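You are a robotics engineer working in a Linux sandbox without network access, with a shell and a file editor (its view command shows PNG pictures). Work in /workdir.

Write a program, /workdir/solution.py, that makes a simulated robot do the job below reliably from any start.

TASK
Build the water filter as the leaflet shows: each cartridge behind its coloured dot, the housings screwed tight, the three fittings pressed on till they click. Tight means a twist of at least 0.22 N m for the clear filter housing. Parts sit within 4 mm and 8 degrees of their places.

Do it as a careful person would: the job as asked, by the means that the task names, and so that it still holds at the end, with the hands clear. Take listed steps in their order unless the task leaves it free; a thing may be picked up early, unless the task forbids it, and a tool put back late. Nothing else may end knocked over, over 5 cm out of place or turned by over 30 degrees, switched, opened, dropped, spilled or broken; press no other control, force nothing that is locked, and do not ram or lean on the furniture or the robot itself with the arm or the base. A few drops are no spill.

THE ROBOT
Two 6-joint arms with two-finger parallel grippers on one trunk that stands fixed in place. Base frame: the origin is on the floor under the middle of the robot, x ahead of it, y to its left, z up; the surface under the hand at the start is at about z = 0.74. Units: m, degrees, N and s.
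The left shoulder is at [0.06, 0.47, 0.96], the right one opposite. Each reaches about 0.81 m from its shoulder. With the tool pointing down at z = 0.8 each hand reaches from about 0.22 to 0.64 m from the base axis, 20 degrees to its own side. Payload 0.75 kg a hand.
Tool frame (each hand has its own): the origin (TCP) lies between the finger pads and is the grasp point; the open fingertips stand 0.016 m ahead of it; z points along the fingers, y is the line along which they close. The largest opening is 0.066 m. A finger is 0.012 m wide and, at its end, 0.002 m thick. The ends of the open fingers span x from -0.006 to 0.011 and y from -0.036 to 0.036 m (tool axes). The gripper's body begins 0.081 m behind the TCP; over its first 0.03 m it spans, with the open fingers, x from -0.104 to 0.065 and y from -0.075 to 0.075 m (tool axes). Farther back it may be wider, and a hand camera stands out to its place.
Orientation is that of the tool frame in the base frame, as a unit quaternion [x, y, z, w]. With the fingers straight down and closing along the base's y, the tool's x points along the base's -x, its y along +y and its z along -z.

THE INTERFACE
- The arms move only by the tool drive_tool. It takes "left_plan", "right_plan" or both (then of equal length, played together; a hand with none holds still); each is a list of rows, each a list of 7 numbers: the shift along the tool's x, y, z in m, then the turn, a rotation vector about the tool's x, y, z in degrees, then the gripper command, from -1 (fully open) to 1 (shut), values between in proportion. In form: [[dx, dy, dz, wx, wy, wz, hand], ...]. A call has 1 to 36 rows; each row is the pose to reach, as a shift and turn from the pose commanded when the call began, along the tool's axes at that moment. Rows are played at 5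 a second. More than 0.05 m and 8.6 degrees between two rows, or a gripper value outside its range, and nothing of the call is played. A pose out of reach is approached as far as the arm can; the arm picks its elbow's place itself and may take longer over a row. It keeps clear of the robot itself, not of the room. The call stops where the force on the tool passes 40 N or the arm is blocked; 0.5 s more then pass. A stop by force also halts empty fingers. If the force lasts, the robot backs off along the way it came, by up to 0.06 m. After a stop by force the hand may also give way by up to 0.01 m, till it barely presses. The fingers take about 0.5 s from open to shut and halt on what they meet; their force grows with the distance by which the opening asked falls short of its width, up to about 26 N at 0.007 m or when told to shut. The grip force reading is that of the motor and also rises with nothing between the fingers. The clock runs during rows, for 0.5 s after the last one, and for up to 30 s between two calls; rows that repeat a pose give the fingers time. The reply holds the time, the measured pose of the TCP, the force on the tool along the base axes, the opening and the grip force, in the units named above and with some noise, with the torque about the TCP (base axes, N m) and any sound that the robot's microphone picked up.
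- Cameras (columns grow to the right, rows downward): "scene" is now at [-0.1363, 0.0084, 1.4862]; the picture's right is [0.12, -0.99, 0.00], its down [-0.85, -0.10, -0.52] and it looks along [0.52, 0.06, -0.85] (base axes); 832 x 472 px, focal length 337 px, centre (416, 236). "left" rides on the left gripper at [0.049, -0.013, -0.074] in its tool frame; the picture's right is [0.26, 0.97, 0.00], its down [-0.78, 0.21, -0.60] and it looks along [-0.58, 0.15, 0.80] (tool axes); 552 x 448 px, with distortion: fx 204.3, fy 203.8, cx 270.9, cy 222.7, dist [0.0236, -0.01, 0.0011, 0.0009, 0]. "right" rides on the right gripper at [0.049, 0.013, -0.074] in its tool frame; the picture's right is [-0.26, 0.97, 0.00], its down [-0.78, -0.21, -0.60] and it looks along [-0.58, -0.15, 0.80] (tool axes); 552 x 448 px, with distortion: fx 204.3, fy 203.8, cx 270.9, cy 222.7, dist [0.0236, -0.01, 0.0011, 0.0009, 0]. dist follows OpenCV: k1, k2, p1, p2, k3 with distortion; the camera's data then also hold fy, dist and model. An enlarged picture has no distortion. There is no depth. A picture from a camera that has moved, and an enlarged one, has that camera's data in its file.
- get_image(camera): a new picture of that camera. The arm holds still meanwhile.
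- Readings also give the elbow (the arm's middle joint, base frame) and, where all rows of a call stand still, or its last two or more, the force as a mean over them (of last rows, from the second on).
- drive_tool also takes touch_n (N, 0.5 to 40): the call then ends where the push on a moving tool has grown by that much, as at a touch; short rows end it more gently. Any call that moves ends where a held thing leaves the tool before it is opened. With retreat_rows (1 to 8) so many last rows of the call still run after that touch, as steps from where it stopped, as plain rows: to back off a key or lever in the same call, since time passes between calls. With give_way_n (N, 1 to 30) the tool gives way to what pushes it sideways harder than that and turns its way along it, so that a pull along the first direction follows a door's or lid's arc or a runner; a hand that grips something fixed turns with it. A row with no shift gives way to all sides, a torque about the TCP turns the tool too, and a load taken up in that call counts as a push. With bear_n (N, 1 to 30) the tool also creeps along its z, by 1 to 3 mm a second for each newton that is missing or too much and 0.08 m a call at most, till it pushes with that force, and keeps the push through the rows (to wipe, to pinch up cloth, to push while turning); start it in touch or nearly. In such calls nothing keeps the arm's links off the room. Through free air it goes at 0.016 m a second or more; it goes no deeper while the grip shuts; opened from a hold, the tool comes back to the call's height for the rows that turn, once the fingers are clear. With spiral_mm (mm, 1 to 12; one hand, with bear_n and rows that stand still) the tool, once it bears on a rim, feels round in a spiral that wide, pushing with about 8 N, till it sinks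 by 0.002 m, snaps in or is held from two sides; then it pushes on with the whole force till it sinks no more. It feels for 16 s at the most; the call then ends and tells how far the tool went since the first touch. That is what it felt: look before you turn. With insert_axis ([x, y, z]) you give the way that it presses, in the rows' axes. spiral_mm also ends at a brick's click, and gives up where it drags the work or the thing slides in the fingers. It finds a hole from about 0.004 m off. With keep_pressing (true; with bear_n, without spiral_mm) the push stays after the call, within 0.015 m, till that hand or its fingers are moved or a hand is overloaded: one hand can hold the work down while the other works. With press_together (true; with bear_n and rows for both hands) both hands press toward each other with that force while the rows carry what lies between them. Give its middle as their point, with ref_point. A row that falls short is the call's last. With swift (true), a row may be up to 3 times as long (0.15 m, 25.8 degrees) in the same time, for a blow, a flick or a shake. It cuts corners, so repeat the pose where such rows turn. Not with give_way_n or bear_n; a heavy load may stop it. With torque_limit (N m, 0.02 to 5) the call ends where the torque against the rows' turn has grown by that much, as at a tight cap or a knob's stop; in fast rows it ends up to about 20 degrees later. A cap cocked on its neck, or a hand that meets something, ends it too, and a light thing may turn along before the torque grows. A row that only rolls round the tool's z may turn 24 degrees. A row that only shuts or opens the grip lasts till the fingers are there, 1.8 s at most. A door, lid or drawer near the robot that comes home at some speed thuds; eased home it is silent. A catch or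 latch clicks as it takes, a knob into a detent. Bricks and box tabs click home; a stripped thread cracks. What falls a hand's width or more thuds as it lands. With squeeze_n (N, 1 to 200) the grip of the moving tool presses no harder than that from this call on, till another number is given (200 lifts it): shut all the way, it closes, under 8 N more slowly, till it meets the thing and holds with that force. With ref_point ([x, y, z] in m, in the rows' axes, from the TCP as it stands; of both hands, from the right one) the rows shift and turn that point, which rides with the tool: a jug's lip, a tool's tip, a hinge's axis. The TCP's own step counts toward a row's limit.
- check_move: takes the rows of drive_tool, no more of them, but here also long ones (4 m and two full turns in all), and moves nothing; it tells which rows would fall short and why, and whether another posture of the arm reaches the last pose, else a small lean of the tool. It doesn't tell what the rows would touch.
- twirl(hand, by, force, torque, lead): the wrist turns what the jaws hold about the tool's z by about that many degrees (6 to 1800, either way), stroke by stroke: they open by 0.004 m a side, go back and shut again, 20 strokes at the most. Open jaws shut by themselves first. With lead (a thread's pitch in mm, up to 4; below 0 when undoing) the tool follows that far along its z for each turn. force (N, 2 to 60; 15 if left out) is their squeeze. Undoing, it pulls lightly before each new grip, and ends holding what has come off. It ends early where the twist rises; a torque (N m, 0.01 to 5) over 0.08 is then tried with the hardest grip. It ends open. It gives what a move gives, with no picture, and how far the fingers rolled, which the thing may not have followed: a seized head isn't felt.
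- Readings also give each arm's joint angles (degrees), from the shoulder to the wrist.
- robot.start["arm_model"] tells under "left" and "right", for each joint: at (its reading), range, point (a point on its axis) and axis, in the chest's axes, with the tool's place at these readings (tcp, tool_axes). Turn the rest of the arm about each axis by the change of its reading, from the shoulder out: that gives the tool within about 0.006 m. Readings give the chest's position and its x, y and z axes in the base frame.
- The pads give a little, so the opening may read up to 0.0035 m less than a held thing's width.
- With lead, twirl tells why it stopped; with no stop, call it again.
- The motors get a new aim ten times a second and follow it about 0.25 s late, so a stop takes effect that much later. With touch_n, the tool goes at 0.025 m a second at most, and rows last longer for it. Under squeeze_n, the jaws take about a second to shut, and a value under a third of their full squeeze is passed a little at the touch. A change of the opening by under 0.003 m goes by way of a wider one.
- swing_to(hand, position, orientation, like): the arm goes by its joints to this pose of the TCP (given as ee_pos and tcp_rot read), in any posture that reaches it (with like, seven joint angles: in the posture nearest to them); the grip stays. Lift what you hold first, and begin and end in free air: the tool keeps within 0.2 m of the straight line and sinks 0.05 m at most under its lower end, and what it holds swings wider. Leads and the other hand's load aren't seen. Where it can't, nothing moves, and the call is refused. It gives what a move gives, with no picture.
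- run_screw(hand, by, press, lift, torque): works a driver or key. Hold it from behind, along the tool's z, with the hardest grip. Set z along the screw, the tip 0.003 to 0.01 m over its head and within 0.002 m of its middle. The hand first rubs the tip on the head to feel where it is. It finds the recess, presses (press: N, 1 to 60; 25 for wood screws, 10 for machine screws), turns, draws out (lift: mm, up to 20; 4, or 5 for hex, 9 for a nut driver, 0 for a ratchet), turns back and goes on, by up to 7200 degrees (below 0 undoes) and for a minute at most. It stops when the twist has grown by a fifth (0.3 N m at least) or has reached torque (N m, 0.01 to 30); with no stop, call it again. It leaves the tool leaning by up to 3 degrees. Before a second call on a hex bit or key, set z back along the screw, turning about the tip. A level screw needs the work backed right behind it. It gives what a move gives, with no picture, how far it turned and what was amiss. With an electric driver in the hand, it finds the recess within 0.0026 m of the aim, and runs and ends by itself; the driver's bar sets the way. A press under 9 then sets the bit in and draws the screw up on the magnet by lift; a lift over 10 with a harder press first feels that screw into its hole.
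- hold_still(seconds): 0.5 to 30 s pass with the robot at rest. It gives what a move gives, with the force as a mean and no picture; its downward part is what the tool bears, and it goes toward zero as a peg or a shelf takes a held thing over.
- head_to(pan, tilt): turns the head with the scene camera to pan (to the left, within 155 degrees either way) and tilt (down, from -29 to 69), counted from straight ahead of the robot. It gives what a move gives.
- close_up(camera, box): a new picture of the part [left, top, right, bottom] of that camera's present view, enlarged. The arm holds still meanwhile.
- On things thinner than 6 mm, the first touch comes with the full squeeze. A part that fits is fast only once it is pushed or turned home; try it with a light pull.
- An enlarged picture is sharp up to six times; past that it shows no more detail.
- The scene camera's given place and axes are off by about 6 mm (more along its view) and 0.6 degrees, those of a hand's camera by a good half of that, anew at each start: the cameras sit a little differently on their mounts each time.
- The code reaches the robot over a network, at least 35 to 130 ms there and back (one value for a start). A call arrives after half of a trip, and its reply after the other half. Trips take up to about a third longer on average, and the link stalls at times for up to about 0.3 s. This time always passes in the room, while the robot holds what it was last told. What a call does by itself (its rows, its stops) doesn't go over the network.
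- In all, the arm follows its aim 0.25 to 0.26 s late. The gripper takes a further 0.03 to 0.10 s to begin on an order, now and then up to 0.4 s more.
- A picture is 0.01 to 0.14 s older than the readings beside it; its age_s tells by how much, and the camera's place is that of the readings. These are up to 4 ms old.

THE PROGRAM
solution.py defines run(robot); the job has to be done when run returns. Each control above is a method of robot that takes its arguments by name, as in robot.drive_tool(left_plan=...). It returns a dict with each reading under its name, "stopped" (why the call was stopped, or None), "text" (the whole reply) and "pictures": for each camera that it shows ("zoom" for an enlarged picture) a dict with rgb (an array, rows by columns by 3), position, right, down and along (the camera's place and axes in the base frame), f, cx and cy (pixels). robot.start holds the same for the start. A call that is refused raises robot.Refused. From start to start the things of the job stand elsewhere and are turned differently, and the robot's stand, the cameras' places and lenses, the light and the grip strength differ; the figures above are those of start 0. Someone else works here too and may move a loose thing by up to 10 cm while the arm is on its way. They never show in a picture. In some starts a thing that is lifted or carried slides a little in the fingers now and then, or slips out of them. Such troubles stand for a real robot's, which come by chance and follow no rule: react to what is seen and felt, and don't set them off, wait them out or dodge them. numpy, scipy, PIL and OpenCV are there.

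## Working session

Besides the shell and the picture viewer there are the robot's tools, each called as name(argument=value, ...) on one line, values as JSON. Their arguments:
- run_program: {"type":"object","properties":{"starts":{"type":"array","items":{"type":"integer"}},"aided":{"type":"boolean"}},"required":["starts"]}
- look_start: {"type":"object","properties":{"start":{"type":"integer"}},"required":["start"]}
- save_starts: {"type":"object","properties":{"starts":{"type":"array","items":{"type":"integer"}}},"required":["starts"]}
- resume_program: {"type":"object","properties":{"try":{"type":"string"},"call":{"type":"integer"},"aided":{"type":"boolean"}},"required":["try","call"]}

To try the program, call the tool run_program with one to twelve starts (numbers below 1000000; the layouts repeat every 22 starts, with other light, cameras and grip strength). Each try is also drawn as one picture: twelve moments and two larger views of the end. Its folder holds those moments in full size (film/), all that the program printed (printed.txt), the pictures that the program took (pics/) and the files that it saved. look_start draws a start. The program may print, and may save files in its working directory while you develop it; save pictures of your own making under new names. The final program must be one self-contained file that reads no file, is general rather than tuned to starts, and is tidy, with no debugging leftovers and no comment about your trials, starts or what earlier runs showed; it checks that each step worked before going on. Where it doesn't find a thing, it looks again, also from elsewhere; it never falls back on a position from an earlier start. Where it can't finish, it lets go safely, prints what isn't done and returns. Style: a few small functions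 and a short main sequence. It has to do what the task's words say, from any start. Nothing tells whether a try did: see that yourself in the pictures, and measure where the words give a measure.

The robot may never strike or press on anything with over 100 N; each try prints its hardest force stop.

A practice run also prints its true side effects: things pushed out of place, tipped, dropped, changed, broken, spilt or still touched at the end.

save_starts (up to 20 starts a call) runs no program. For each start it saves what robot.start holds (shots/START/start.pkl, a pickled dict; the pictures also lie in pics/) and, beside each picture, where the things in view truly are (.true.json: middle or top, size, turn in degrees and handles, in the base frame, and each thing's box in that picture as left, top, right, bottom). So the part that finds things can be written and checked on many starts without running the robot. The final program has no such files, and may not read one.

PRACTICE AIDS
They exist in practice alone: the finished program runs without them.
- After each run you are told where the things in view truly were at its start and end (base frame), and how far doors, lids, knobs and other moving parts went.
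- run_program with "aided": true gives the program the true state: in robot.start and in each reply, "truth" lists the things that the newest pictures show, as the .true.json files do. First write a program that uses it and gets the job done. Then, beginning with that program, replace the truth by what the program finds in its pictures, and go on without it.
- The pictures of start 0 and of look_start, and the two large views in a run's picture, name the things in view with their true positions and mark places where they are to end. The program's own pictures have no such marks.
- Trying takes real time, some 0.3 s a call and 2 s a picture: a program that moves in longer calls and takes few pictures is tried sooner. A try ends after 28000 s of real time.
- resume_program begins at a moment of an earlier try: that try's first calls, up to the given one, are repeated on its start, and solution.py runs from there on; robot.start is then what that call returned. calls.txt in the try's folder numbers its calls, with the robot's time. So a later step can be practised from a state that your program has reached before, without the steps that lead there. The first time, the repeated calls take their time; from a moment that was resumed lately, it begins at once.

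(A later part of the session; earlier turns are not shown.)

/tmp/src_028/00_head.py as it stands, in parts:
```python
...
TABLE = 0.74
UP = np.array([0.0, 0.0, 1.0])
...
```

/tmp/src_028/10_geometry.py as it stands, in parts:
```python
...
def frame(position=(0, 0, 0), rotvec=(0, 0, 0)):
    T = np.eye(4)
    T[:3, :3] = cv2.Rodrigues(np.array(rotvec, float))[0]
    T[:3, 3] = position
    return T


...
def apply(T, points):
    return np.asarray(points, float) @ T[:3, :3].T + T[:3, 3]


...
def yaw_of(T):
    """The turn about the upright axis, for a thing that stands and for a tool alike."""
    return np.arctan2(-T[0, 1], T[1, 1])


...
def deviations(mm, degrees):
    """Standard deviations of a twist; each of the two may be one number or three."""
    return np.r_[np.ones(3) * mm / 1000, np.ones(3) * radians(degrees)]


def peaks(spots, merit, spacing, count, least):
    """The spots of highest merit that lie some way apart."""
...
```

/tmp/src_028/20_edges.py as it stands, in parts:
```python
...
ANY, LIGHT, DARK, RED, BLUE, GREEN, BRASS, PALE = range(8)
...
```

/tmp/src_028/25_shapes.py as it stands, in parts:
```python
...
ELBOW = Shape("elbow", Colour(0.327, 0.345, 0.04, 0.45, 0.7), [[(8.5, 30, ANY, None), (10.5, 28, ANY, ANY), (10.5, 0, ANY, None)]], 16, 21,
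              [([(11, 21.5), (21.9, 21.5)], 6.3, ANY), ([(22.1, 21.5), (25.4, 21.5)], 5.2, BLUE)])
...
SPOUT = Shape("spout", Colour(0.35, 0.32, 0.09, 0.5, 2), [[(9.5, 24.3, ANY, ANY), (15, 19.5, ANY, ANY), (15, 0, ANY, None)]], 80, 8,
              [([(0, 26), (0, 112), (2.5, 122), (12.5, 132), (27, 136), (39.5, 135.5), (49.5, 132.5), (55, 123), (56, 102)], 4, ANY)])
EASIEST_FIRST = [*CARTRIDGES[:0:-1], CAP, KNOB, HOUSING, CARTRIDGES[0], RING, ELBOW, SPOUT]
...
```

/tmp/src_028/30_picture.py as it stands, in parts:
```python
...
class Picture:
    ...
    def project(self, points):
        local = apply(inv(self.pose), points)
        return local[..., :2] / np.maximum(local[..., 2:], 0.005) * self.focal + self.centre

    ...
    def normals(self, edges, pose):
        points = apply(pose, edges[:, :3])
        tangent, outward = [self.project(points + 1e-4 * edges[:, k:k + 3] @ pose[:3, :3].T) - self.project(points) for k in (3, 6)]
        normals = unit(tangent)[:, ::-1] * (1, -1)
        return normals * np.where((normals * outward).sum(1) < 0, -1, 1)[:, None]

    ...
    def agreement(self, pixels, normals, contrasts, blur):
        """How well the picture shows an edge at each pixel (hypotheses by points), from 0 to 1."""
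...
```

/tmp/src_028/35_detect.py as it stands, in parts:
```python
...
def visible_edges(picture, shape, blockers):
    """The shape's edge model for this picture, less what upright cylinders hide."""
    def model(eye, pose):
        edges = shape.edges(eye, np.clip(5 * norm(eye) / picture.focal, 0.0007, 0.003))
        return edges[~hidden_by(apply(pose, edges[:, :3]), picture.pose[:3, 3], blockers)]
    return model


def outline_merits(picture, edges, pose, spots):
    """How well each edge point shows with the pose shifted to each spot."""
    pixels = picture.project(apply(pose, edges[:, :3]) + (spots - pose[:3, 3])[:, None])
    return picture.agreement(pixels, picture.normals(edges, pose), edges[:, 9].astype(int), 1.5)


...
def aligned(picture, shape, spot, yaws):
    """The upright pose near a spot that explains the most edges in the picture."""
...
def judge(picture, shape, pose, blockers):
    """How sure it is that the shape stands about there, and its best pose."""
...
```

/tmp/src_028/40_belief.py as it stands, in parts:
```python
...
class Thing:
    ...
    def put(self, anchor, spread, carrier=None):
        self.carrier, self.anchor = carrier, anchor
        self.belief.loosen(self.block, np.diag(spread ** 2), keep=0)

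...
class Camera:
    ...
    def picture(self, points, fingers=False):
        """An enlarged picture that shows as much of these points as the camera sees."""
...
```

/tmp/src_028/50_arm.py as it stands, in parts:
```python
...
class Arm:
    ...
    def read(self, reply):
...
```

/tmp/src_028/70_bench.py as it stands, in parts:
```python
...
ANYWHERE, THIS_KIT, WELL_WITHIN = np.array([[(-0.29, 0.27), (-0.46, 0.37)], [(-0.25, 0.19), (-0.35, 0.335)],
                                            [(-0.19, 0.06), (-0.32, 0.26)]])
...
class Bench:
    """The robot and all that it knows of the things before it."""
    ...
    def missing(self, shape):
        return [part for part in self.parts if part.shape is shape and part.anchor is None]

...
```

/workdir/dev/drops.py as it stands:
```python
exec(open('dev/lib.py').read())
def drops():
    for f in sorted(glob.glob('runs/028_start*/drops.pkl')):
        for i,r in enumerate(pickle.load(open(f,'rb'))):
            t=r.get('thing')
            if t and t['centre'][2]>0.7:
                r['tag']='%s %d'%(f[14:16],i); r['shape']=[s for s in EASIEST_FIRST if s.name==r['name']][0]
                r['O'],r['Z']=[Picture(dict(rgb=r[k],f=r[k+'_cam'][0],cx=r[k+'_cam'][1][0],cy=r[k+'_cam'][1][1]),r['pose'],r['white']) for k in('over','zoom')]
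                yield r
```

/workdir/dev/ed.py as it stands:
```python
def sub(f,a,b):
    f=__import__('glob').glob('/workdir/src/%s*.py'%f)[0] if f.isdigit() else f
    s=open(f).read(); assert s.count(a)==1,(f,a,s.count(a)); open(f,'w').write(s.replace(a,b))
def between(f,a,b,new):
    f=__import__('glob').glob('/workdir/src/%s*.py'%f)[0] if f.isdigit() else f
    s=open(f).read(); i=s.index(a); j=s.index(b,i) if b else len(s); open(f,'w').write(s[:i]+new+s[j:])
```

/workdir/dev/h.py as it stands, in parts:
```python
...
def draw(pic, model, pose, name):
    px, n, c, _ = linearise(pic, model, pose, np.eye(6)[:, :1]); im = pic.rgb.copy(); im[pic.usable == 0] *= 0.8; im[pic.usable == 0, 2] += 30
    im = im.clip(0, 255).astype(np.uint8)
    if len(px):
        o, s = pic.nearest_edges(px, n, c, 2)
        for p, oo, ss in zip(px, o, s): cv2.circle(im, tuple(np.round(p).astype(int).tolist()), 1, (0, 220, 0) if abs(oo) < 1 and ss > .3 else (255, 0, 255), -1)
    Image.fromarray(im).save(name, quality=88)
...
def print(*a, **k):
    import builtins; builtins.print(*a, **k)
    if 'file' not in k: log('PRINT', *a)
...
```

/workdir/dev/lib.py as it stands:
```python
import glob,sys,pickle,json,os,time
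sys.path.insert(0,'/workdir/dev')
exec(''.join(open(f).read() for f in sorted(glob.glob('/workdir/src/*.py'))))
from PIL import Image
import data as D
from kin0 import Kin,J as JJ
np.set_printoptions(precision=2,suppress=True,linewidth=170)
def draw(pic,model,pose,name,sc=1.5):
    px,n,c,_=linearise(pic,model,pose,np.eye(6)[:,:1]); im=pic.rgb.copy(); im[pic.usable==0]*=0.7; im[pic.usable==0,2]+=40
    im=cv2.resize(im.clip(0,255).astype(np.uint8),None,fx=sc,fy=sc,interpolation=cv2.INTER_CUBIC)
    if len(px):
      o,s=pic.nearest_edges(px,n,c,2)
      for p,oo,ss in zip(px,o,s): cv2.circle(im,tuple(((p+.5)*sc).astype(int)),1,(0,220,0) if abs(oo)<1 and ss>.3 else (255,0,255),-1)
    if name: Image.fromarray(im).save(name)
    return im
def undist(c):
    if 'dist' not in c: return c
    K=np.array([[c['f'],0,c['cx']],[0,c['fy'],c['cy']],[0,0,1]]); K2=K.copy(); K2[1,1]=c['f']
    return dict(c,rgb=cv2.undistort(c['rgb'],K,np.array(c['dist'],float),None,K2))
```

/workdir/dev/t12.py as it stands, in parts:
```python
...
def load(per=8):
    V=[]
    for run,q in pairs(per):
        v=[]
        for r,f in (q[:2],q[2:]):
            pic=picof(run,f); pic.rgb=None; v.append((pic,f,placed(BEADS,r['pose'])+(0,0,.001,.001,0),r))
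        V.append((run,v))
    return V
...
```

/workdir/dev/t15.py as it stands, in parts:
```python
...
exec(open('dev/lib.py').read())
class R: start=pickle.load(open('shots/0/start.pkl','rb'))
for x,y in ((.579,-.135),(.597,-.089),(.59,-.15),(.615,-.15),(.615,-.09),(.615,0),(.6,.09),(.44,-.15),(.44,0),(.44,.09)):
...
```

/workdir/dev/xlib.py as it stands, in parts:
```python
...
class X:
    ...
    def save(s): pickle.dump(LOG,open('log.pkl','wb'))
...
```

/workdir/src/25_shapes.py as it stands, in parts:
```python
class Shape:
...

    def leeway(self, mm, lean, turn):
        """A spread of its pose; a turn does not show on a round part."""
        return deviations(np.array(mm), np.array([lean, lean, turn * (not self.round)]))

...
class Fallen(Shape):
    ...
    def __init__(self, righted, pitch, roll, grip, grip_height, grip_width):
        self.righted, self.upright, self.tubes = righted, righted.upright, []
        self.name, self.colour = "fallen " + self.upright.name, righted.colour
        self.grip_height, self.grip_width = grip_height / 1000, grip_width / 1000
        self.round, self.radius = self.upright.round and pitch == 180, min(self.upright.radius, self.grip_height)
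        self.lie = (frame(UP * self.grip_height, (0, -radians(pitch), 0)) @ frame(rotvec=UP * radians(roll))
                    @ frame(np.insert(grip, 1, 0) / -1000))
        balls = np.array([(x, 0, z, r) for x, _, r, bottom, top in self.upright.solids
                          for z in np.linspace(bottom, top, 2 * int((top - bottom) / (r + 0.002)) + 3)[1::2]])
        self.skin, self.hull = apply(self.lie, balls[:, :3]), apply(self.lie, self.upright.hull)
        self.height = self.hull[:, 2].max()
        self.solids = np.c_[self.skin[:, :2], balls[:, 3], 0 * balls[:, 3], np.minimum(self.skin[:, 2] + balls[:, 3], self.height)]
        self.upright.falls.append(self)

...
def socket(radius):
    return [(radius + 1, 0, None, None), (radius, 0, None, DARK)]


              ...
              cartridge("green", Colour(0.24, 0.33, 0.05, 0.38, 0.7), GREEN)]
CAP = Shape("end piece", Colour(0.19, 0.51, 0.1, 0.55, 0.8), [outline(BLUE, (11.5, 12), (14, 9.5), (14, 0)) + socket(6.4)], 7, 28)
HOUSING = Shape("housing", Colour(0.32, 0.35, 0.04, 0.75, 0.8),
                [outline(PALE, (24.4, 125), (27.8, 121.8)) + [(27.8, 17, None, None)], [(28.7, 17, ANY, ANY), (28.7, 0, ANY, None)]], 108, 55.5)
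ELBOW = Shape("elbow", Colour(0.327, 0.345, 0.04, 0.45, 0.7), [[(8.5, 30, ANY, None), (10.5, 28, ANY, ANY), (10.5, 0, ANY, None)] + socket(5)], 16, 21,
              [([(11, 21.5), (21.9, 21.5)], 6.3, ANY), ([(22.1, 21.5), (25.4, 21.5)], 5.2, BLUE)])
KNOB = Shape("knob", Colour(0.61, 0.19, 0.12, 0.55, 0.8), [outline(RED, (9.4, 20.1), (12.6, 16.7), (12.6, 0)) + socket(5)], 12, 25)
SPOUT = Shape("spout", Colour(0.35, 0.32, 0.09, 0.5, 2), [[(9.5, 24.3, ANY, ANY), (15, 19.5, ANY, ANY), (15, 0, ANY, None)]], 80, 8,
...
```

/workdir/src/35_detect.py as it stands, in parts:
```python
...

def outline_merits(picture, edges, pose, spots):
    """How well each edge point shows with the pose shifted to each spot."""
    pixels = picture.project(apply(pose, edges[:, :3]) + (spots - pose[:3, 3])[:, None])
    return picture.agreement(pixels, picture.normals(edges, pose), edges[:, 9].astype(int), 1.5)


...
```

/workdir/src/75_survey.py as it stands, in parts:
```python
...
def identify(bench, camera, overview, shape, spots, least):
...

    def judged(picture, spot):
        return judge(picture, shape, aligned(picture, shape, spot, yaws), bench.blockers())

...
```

View /tmp/fallen.jpg

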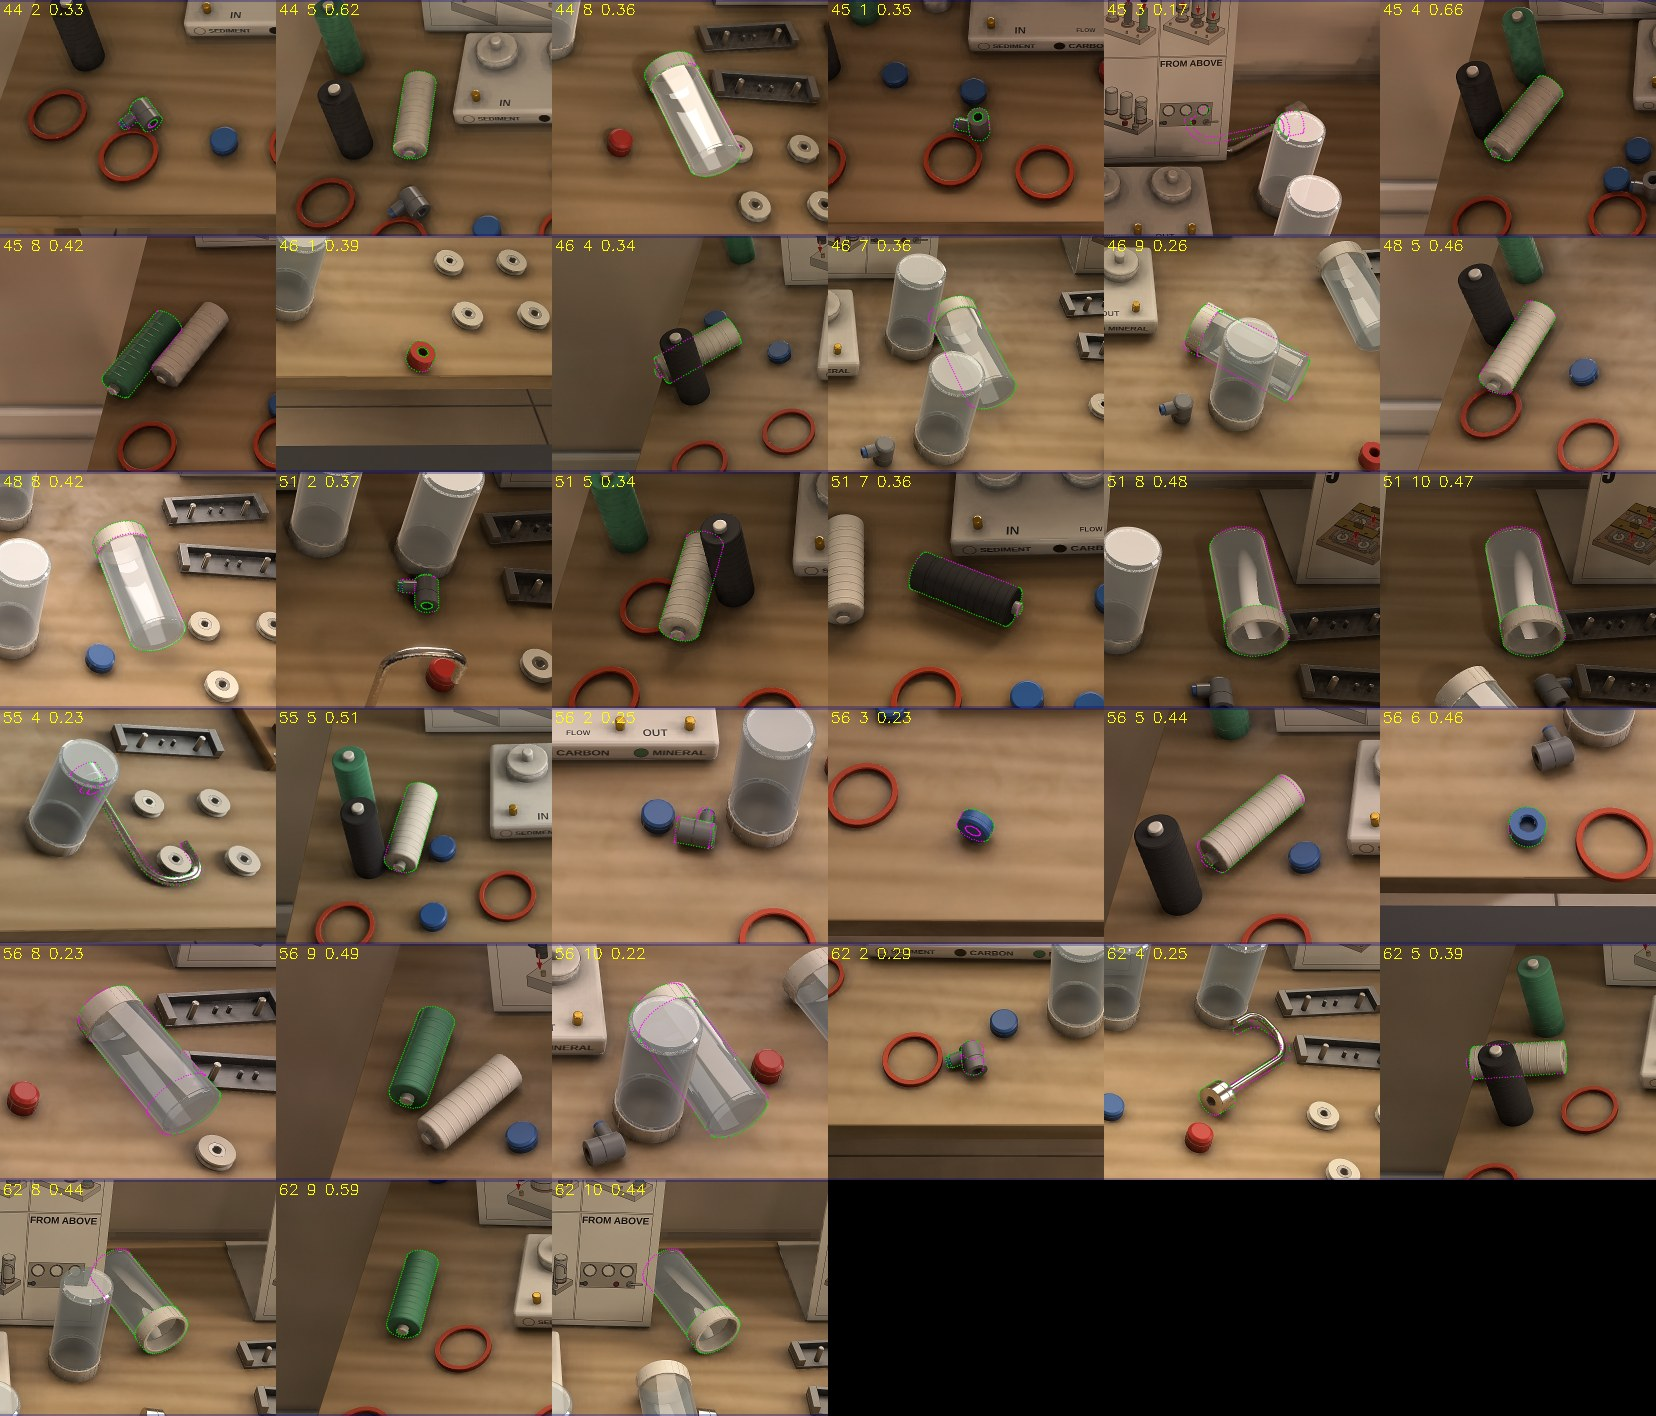

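```bash
cd /workdir; cat > /tmp/a.py <<'E'
exec(open('dev/drops.py').read())
ims=[]
def best(r,v,yaws):
    t=r['thing'];c=np.array([*t['centre'][:2],TABLE]); mid=(v.hull.max(0)+v.hull.min(0))/2*(1,1,0)
    return max(((judge(r['Z'],v,aligned(r['Z'],v,c-apply(frame(rotvec=UP*y),mid),[y]),np.zeros((0,5)))) for y in yaws),key=lambda a:a[0])
def add(r,v,q,T):
    px=r['Z'].project(apply(T,v.hull)); c=((px.min(0)+px.max(0))/2).astype(int); h=int(np.ptp(px,axis=0).max()*.7)
    sc=200/h
    for k in (0,1):
        im=draw(r['Z'],visible_edges(r['Z'],v,np.zeros((0,5))),T,None,sc) if k else cv2.resize(r['Z'].rgb.astype(np.uint8),None,fx=sc,fy=sc,interpolation=cv2.INTER_CUBIC)
        im=cv2.getRectSubPix(im,(400,400),tuple((c*sc).tolist())); cv2.putText(im,'%s %.2f'%(r['tag'],q),(2,14),0,.5,(255,255,0),1); ims.append(im)
Y=radians(np.arange(0,360,5))
for r in drops():
    sh=r['shape']
    if r['tag']=='56 8':
        for yy in (Y[:18],Y[36:54]): add(r,sh.falls[0],*best(r,sh.falls[0],yy))
    if r['tag'] in('56 6','46 1'): add(r,sh.falls[1],*best(r,sh.falls[1],[0]))
    if r['tag']=='56 3': add(r,sh.falls[0],*best(r,sh.falls[0],Y))
    if r['tag'] in('62 2','56 2','44 2'): add(r,sh.falls[2],*best(r,sh.falls[2],Y))
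while len(ims)%4: ims.append(ims[0]*0)
Image.fromarray(np.vstack([np.hstack(ims[i:i+4]) for i in range(0,len(ims),4)])).save('/tmp/fallen.jpg',quality=88)
E
time python3 /tmp/a.py
```

```text
real	0m12.318s
user	0m11.632s
sys	0m1.014s
```

View /tmp/fallen.jpg

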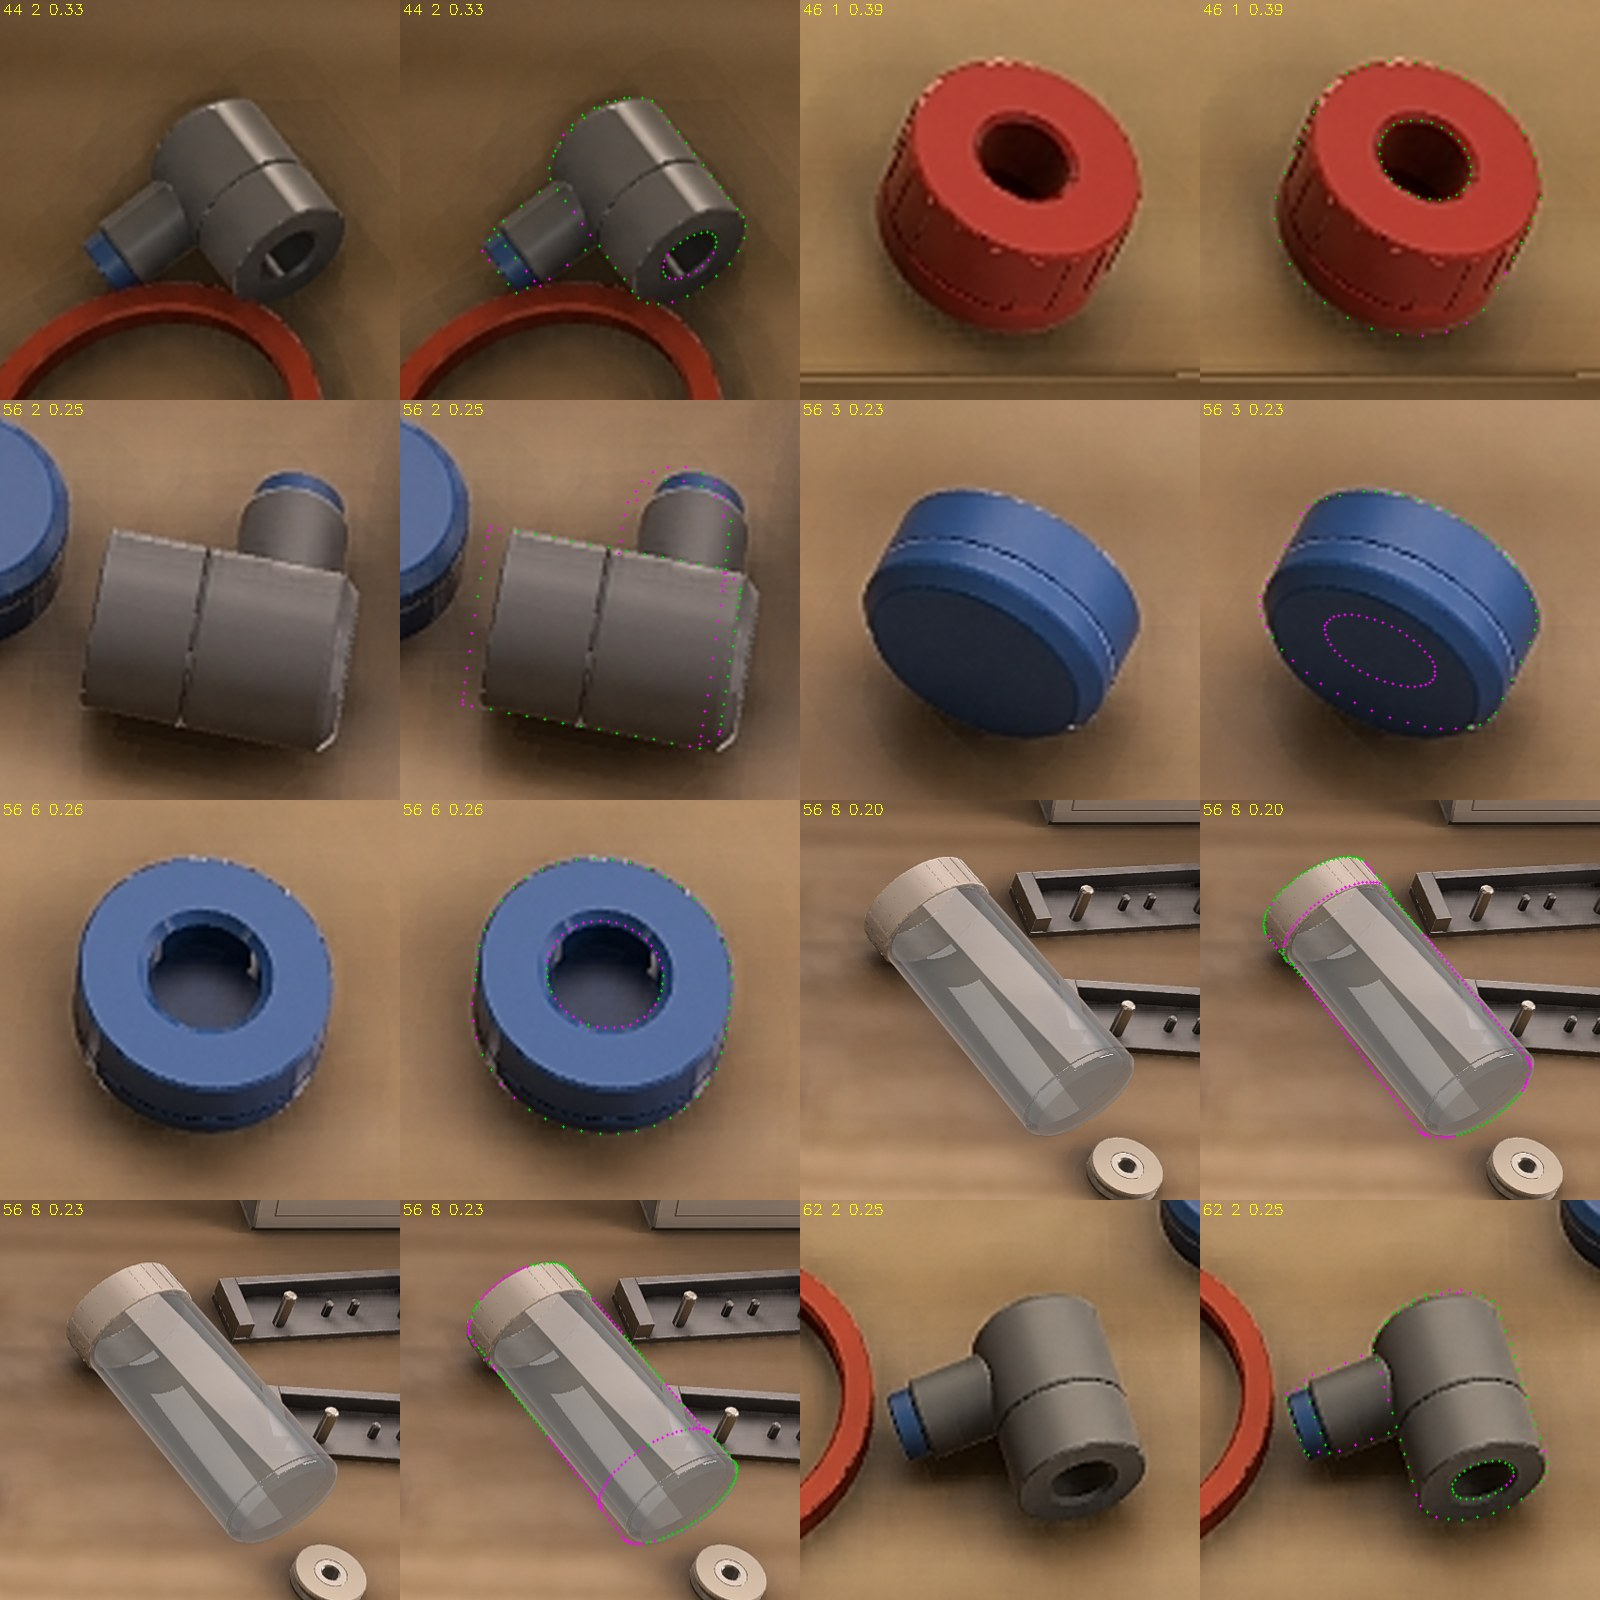

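```bash
cd /workdir; cat > /tmp/e.py <<'E'
exec(open('dev/ed.py').read())
sub('25','''    return [(radius + 1, 0, None, None), (radius, 0, None, DARK)]''','''    return [(radius + 1.3, 0, None, None), (radius, 1.3, None, DARK)]''')
sub('25','socket(6.4)','socket(6)')
sub('25','] + socket(5)], 16','] + socket(4.4)], 16')
sub('25','+ socket(5)], 12','+ socket(4.4)], 12')
between('25','        self.skin, self.hull = apply(self.lie','        self.upright.falls','''        self.hull = apply(self.lie, self.upright.hull)
        self.height = self.hull[:, 2].max()
        (x, y, z), r = apply(self.lie, balls[:, :3]).T, balls[:, 3]
        top = np.minimum(z + r, self.height)
        self.solids = np.c_[x, y, r, 0 * z, top]
        self.skin = np.vstack([np.c_[x, y + side * r, (z + top) / 2] for side in (-0.65, 0.65)])
''')
sub('25','''    def leeway(self''','''    def yaws(self, step):
        return radians(np.arange(0, 1 if self.round else 360, step))

    def leeway(self''')
between('35','def outline_merits','def judge','''def outline_merits(picture, edges, pose, spots, blur=1.5):
    """How well each edge point shows with the pose shifted to each spot."""
    pixels = picture.project(apply(pose, edges[:, :3]) + (spots - pose[:3, 3])[:, None])
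    return picture.agreement(pixels, picture.normals(edges, pose), edges[:, 9].astype(int), blur)


def spot_merits(picture, shape, spots, yaw):
    """How well the shape's colour and the outline of its body show at each spot."""
    likeness = picture.likeness(spots[:, None] + apply(frame(rotvec=UP * yaw), shape.skin), shape.colour).mean(1)
    merit, tiles = np.sqrt(likeness), np.round(spots[:, :2] / 0.06) @ (1, 1000)
    for tile in np.unique(tiles[likeness > 0.25]):
        these = (tiles == tile) & (likeness > 0.25)
        middle = frame(spots[these].mean(0), UP * yaw)
        edges = shape.edges(apply(inv(middle), picture.pose[:3, 3]), 0.004)
        body = edges[norm(edges[:, :2], axis=1) < shape.radius + 0.001] if shape.tubes else edges
        merit[these] *= outline_merits(picture, body, middle, spots[these]).mean(1)
    return merit * (likeness > 0.25)


def likely_spots(picture, shape, spots, count, yaws):
    return peaks(spots, np.max([spot_merits(picture, shape, spots, yaw) for yaw in yaws], 0), 0.012, count, 0.1) if len(spots) else []


def aligned(picture, shape, spot, yaws):
    """The pose near a spot that explains the most edges in the picture, and how many."""
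    near, merits = spot + np.mgrid[-4:5, -4:5, :1].reshape(3, -1).T * 0.001, []
    for yaw in yaws:
        pose = frame(spot, UP * yaw)
        eye = apply(inv(pose), picture.pose[:3, 3])
        edges = shape.edges(eye, 0.002)
        cells = picture.project(apply(pose, edges[:, :3])) / picture.focal * norm(eye) // 0.003
        distinct = np.unique(cells, axis=0, return_index=True)[1]
        merits.append((outline_merits(picture, edges[distinct], pose, near) - 0.2).sum(1))
    turn, shift = np.unravel_index(np.argmax(merits), np.shape(merits))
    return frame(near[shift], UP * yaws[turn]), np.max(merits)


''')
E
python3 /tmp/e.py; cat > /tmp/a.py <<'E'
exec(open('dev/drops.py').read())
class R: start=pickle.load(open('shots/0/start.pkl','rb'))
for r in drops():
    t=r['thing']; sh=r['shape']
    if t['tilt']<20: continue
    b=Bench(R); b.base.put(r['base'],deviations(1,1)); b.origin=r['origin']; out=[]; t0=time.time()
    for u in r['truth']:
        for s in EASIEST_FIRST:
            if s.name in u['name'] and u['tilt']<5 and u['centre'][2]>.7 and u['centre'][0]>0 and b.missing(s):
                yaw=radians(u['yaw']+{ELBOW:180}.get(s,0)); off={'elbow':.0077,'spout':.0225}.get(s.name,0)
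                b.missing(s)[0].put(frame((u['centre'][0]-off*np.cos(yaw),u['centre'][1]-off*np.sin(yaw),TABLE),UP*yaw),deviations(1,1))
    for v in sh.falls:
        spots=b.spots(0.003,v.radius-0.004,ANYWHERE)
        M=np.max([spot_merits(r['O'],v,spots,y) for y in v.yaws(10)],0); P=peaks(spots,M,0.02,6,0.05)
        out.append(' '.join('%s%.2f'%('*' if norm(p[:2]-t['centre'][:2])<(.04 if sh is SPOUT else .012) else '',M[norm(spots-p,axis=1).argmin()]) for p in P))
    print(r['tag'],sh.name,'%.0fs'%(time.time()-t0),' | '.join(out),flush=True)
E
time python3 /tmp/a.py
```

```text
44 2 elbow 68s *0.35 0.35 0.32 0.32 0.31 0.31 | *0.41 0.38 0.35 0.33 0.32 0.30 | *0.44 0.32 0.32 0.31 0.31 0.29
44 5 white cartridge 21s *0.65 0.41 0.41 0.40 0.35 0.34
44 8 housing 21s *0.63 0.42 0.41 0.38 0.28 0.24
45 1 elbow 71s 0.37 0.36 *0.33 0.33 0.33 0.31 | *0.39 0.38 0.37 0.34 0.34 0.34 | *0.34 0.34 0.32 0.32 0.32 0.31
45 3 spout 231s 0.38 0.37 0.36 0.35 0.34 0.34 | 0.38 0.37 0.37 0.36 0.36 0.35
45 4 white cartridge 18s *0.72 0.43 0.38 0.36 0.35 0.34
45 8 green cartridge 4s *0.48 0.26 0.25 0.18 0.17 0.11
46 1 knob 3s *0.72 0.11 0.10 0.10 0.09 0.09 | *0.73 0.09 0.09 0.08
46 4 white cartridge 22s 0.44 0.41 0.36 *0.35 0.33 0.32
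46 7 housing 19s *0.39 0.33 0.29 0.28 0.26 0.25
46 9 housing 21s 0.54 *0.40 0.34 0.34 0.27 0.24
48 5 white cartridge 21s 0.65 0.44 0.43 0.38 0.35 0.34
48 8 housing 22s *0.55 0.47 0.38 0.32 0.29 0.22
Still running in the background as job /tmp/bash_jobs.1000/c90161fb5a49 (pid 10140).
```

```bash
cd /workdir; kill -- -$(cat /tmp/bash_jobs.1000/c90161fb5a49/pid); cat /tmp/bash_jobs.1000/c90161fb5a49/stdout | tail -n +14; cat > /tmp/b.py <<'E'
exec(open('dev/drops.py').read())
class R: start=pickle.load(open('shots/0/start.pkl','rb'))
OUT=pickle.load(open('/tmp/fallen_poses.pkl','rb'))
for r in drops():
    t=r['thing']; sh=r['shape']
    if t['tilt']<20: continue
    b=Bench(R); b.base.put(r['base'],deviations(1,1)); b.origin=r['origin']
    k,T=OUT[r['tag']]; v=sh.falls[max(k-1,0)]; spots=b.spots(0.005,v.radius-0.004,ANYWHERE)
    skin=apply(frame(rotvec=UP*yaw_of(T)),v.skin)
    L=r['O'].likeness(spots[:,None]+skin,v.colour).mean(1); l=r['O'].likeness(apply(T,v.skin)[None],v.colour).mean()
    print(r['tag'],sh.name,'true %.2f'%l,'n',len(L),'>0.25:',(L>.25).sum(),'rank',(L>l).sum())
E
python3 /tmp/b.py
```

```text
44 2 elbow true 0.62 n 13976 >0.25: 3977 rank 576
44 5 white cartridge true 0.90 n 13315 >0.25: 4472 rank 116
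44 8 housing true 0.82 n 12554 >0.25: 4149 rank 11
45 1 elbow true 0.60 n 13977 >0.25: 4182 rank 598
45 3 spout true 0.79 n 13632 >0.25: 13569 rank 3981
45 4 white cartridge true 0.87 n 13265 >0.25: 3505 rank 22
45 8 green cartridge true 0.77 n 13299 >0.25: 227 rank 4
46 1 knob true 0.79 n 13797 >0.25: 339 rank 1
46 4 white cartridge true 0.51 n 13273 >0.25: 3481 rank 456
46 7 housing true 0.89 n 12560 >0.25: 2672 rank 29
46 9 housing true 0.82 n 12557 >0.25: 2619 rank 19
48 5 white cartridge true 0.78 n 13315 >0.25: 3995 rank 123
48 8 housing true 0.92 n 12574 >0.25: 3483 rank 9
51 2 elbow true 0.53 n 13976 >0.25: 5247 rank 2785
51 5 white cartridge true 0.58 n 13286 >0.25: 3252 rank 905
51 7 black cartridge true 0.62 n 13286 >0.25: 1457 rank 37
51 8 housing true 0.89 n 12488 >0.25: 6134 rank 11
51 10 housing true 0.88 n 12488 >0.25: 6334 rank 13
55 4 spout true 0.92 n 13632 >0.25: 13587 rank 183
55 5 white cartridge true 0.59 n 13272 >0.25: 2935 rank 459
56 2 elbow true 0.76 n 13976 >0.25: 3428 rank 583
56 3 end piece true 0.97 n 13610 >0.25: 105 rank 1
56 5 white cartridge true 0.75 n 13230 >0.25: 2583 rank 36
56 6 end piece true 0.81 n 13610 >0.25: 100 rank 8
56 8 housing true 0.92 n 12548 >0.25: 2843 rank 10
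56 9 green cartridge true 0.81 n 13230 >0.25: 231 rank 9
56 10 housing true 0.94 n 12548 >0.25: 2984 rank 8
62 2 elbow true 0.40 n 13976 >0.25: 2928 rank 1816
62 4 spout true 0.80 n 13639 >0.25: 13639 rank 5281
62 5 white cartridge true 0.70 n 13286 >0.25: 1758 rank 45
62 8 housing true 0.88 n 12608 >0.25: 2007 rank 7
62 9 green cartridge true 0.85 n 13286 >0.25: 241 rank 7
62 10 housing true 0.88 n 12608 >0.25: 2371 rank 0
```

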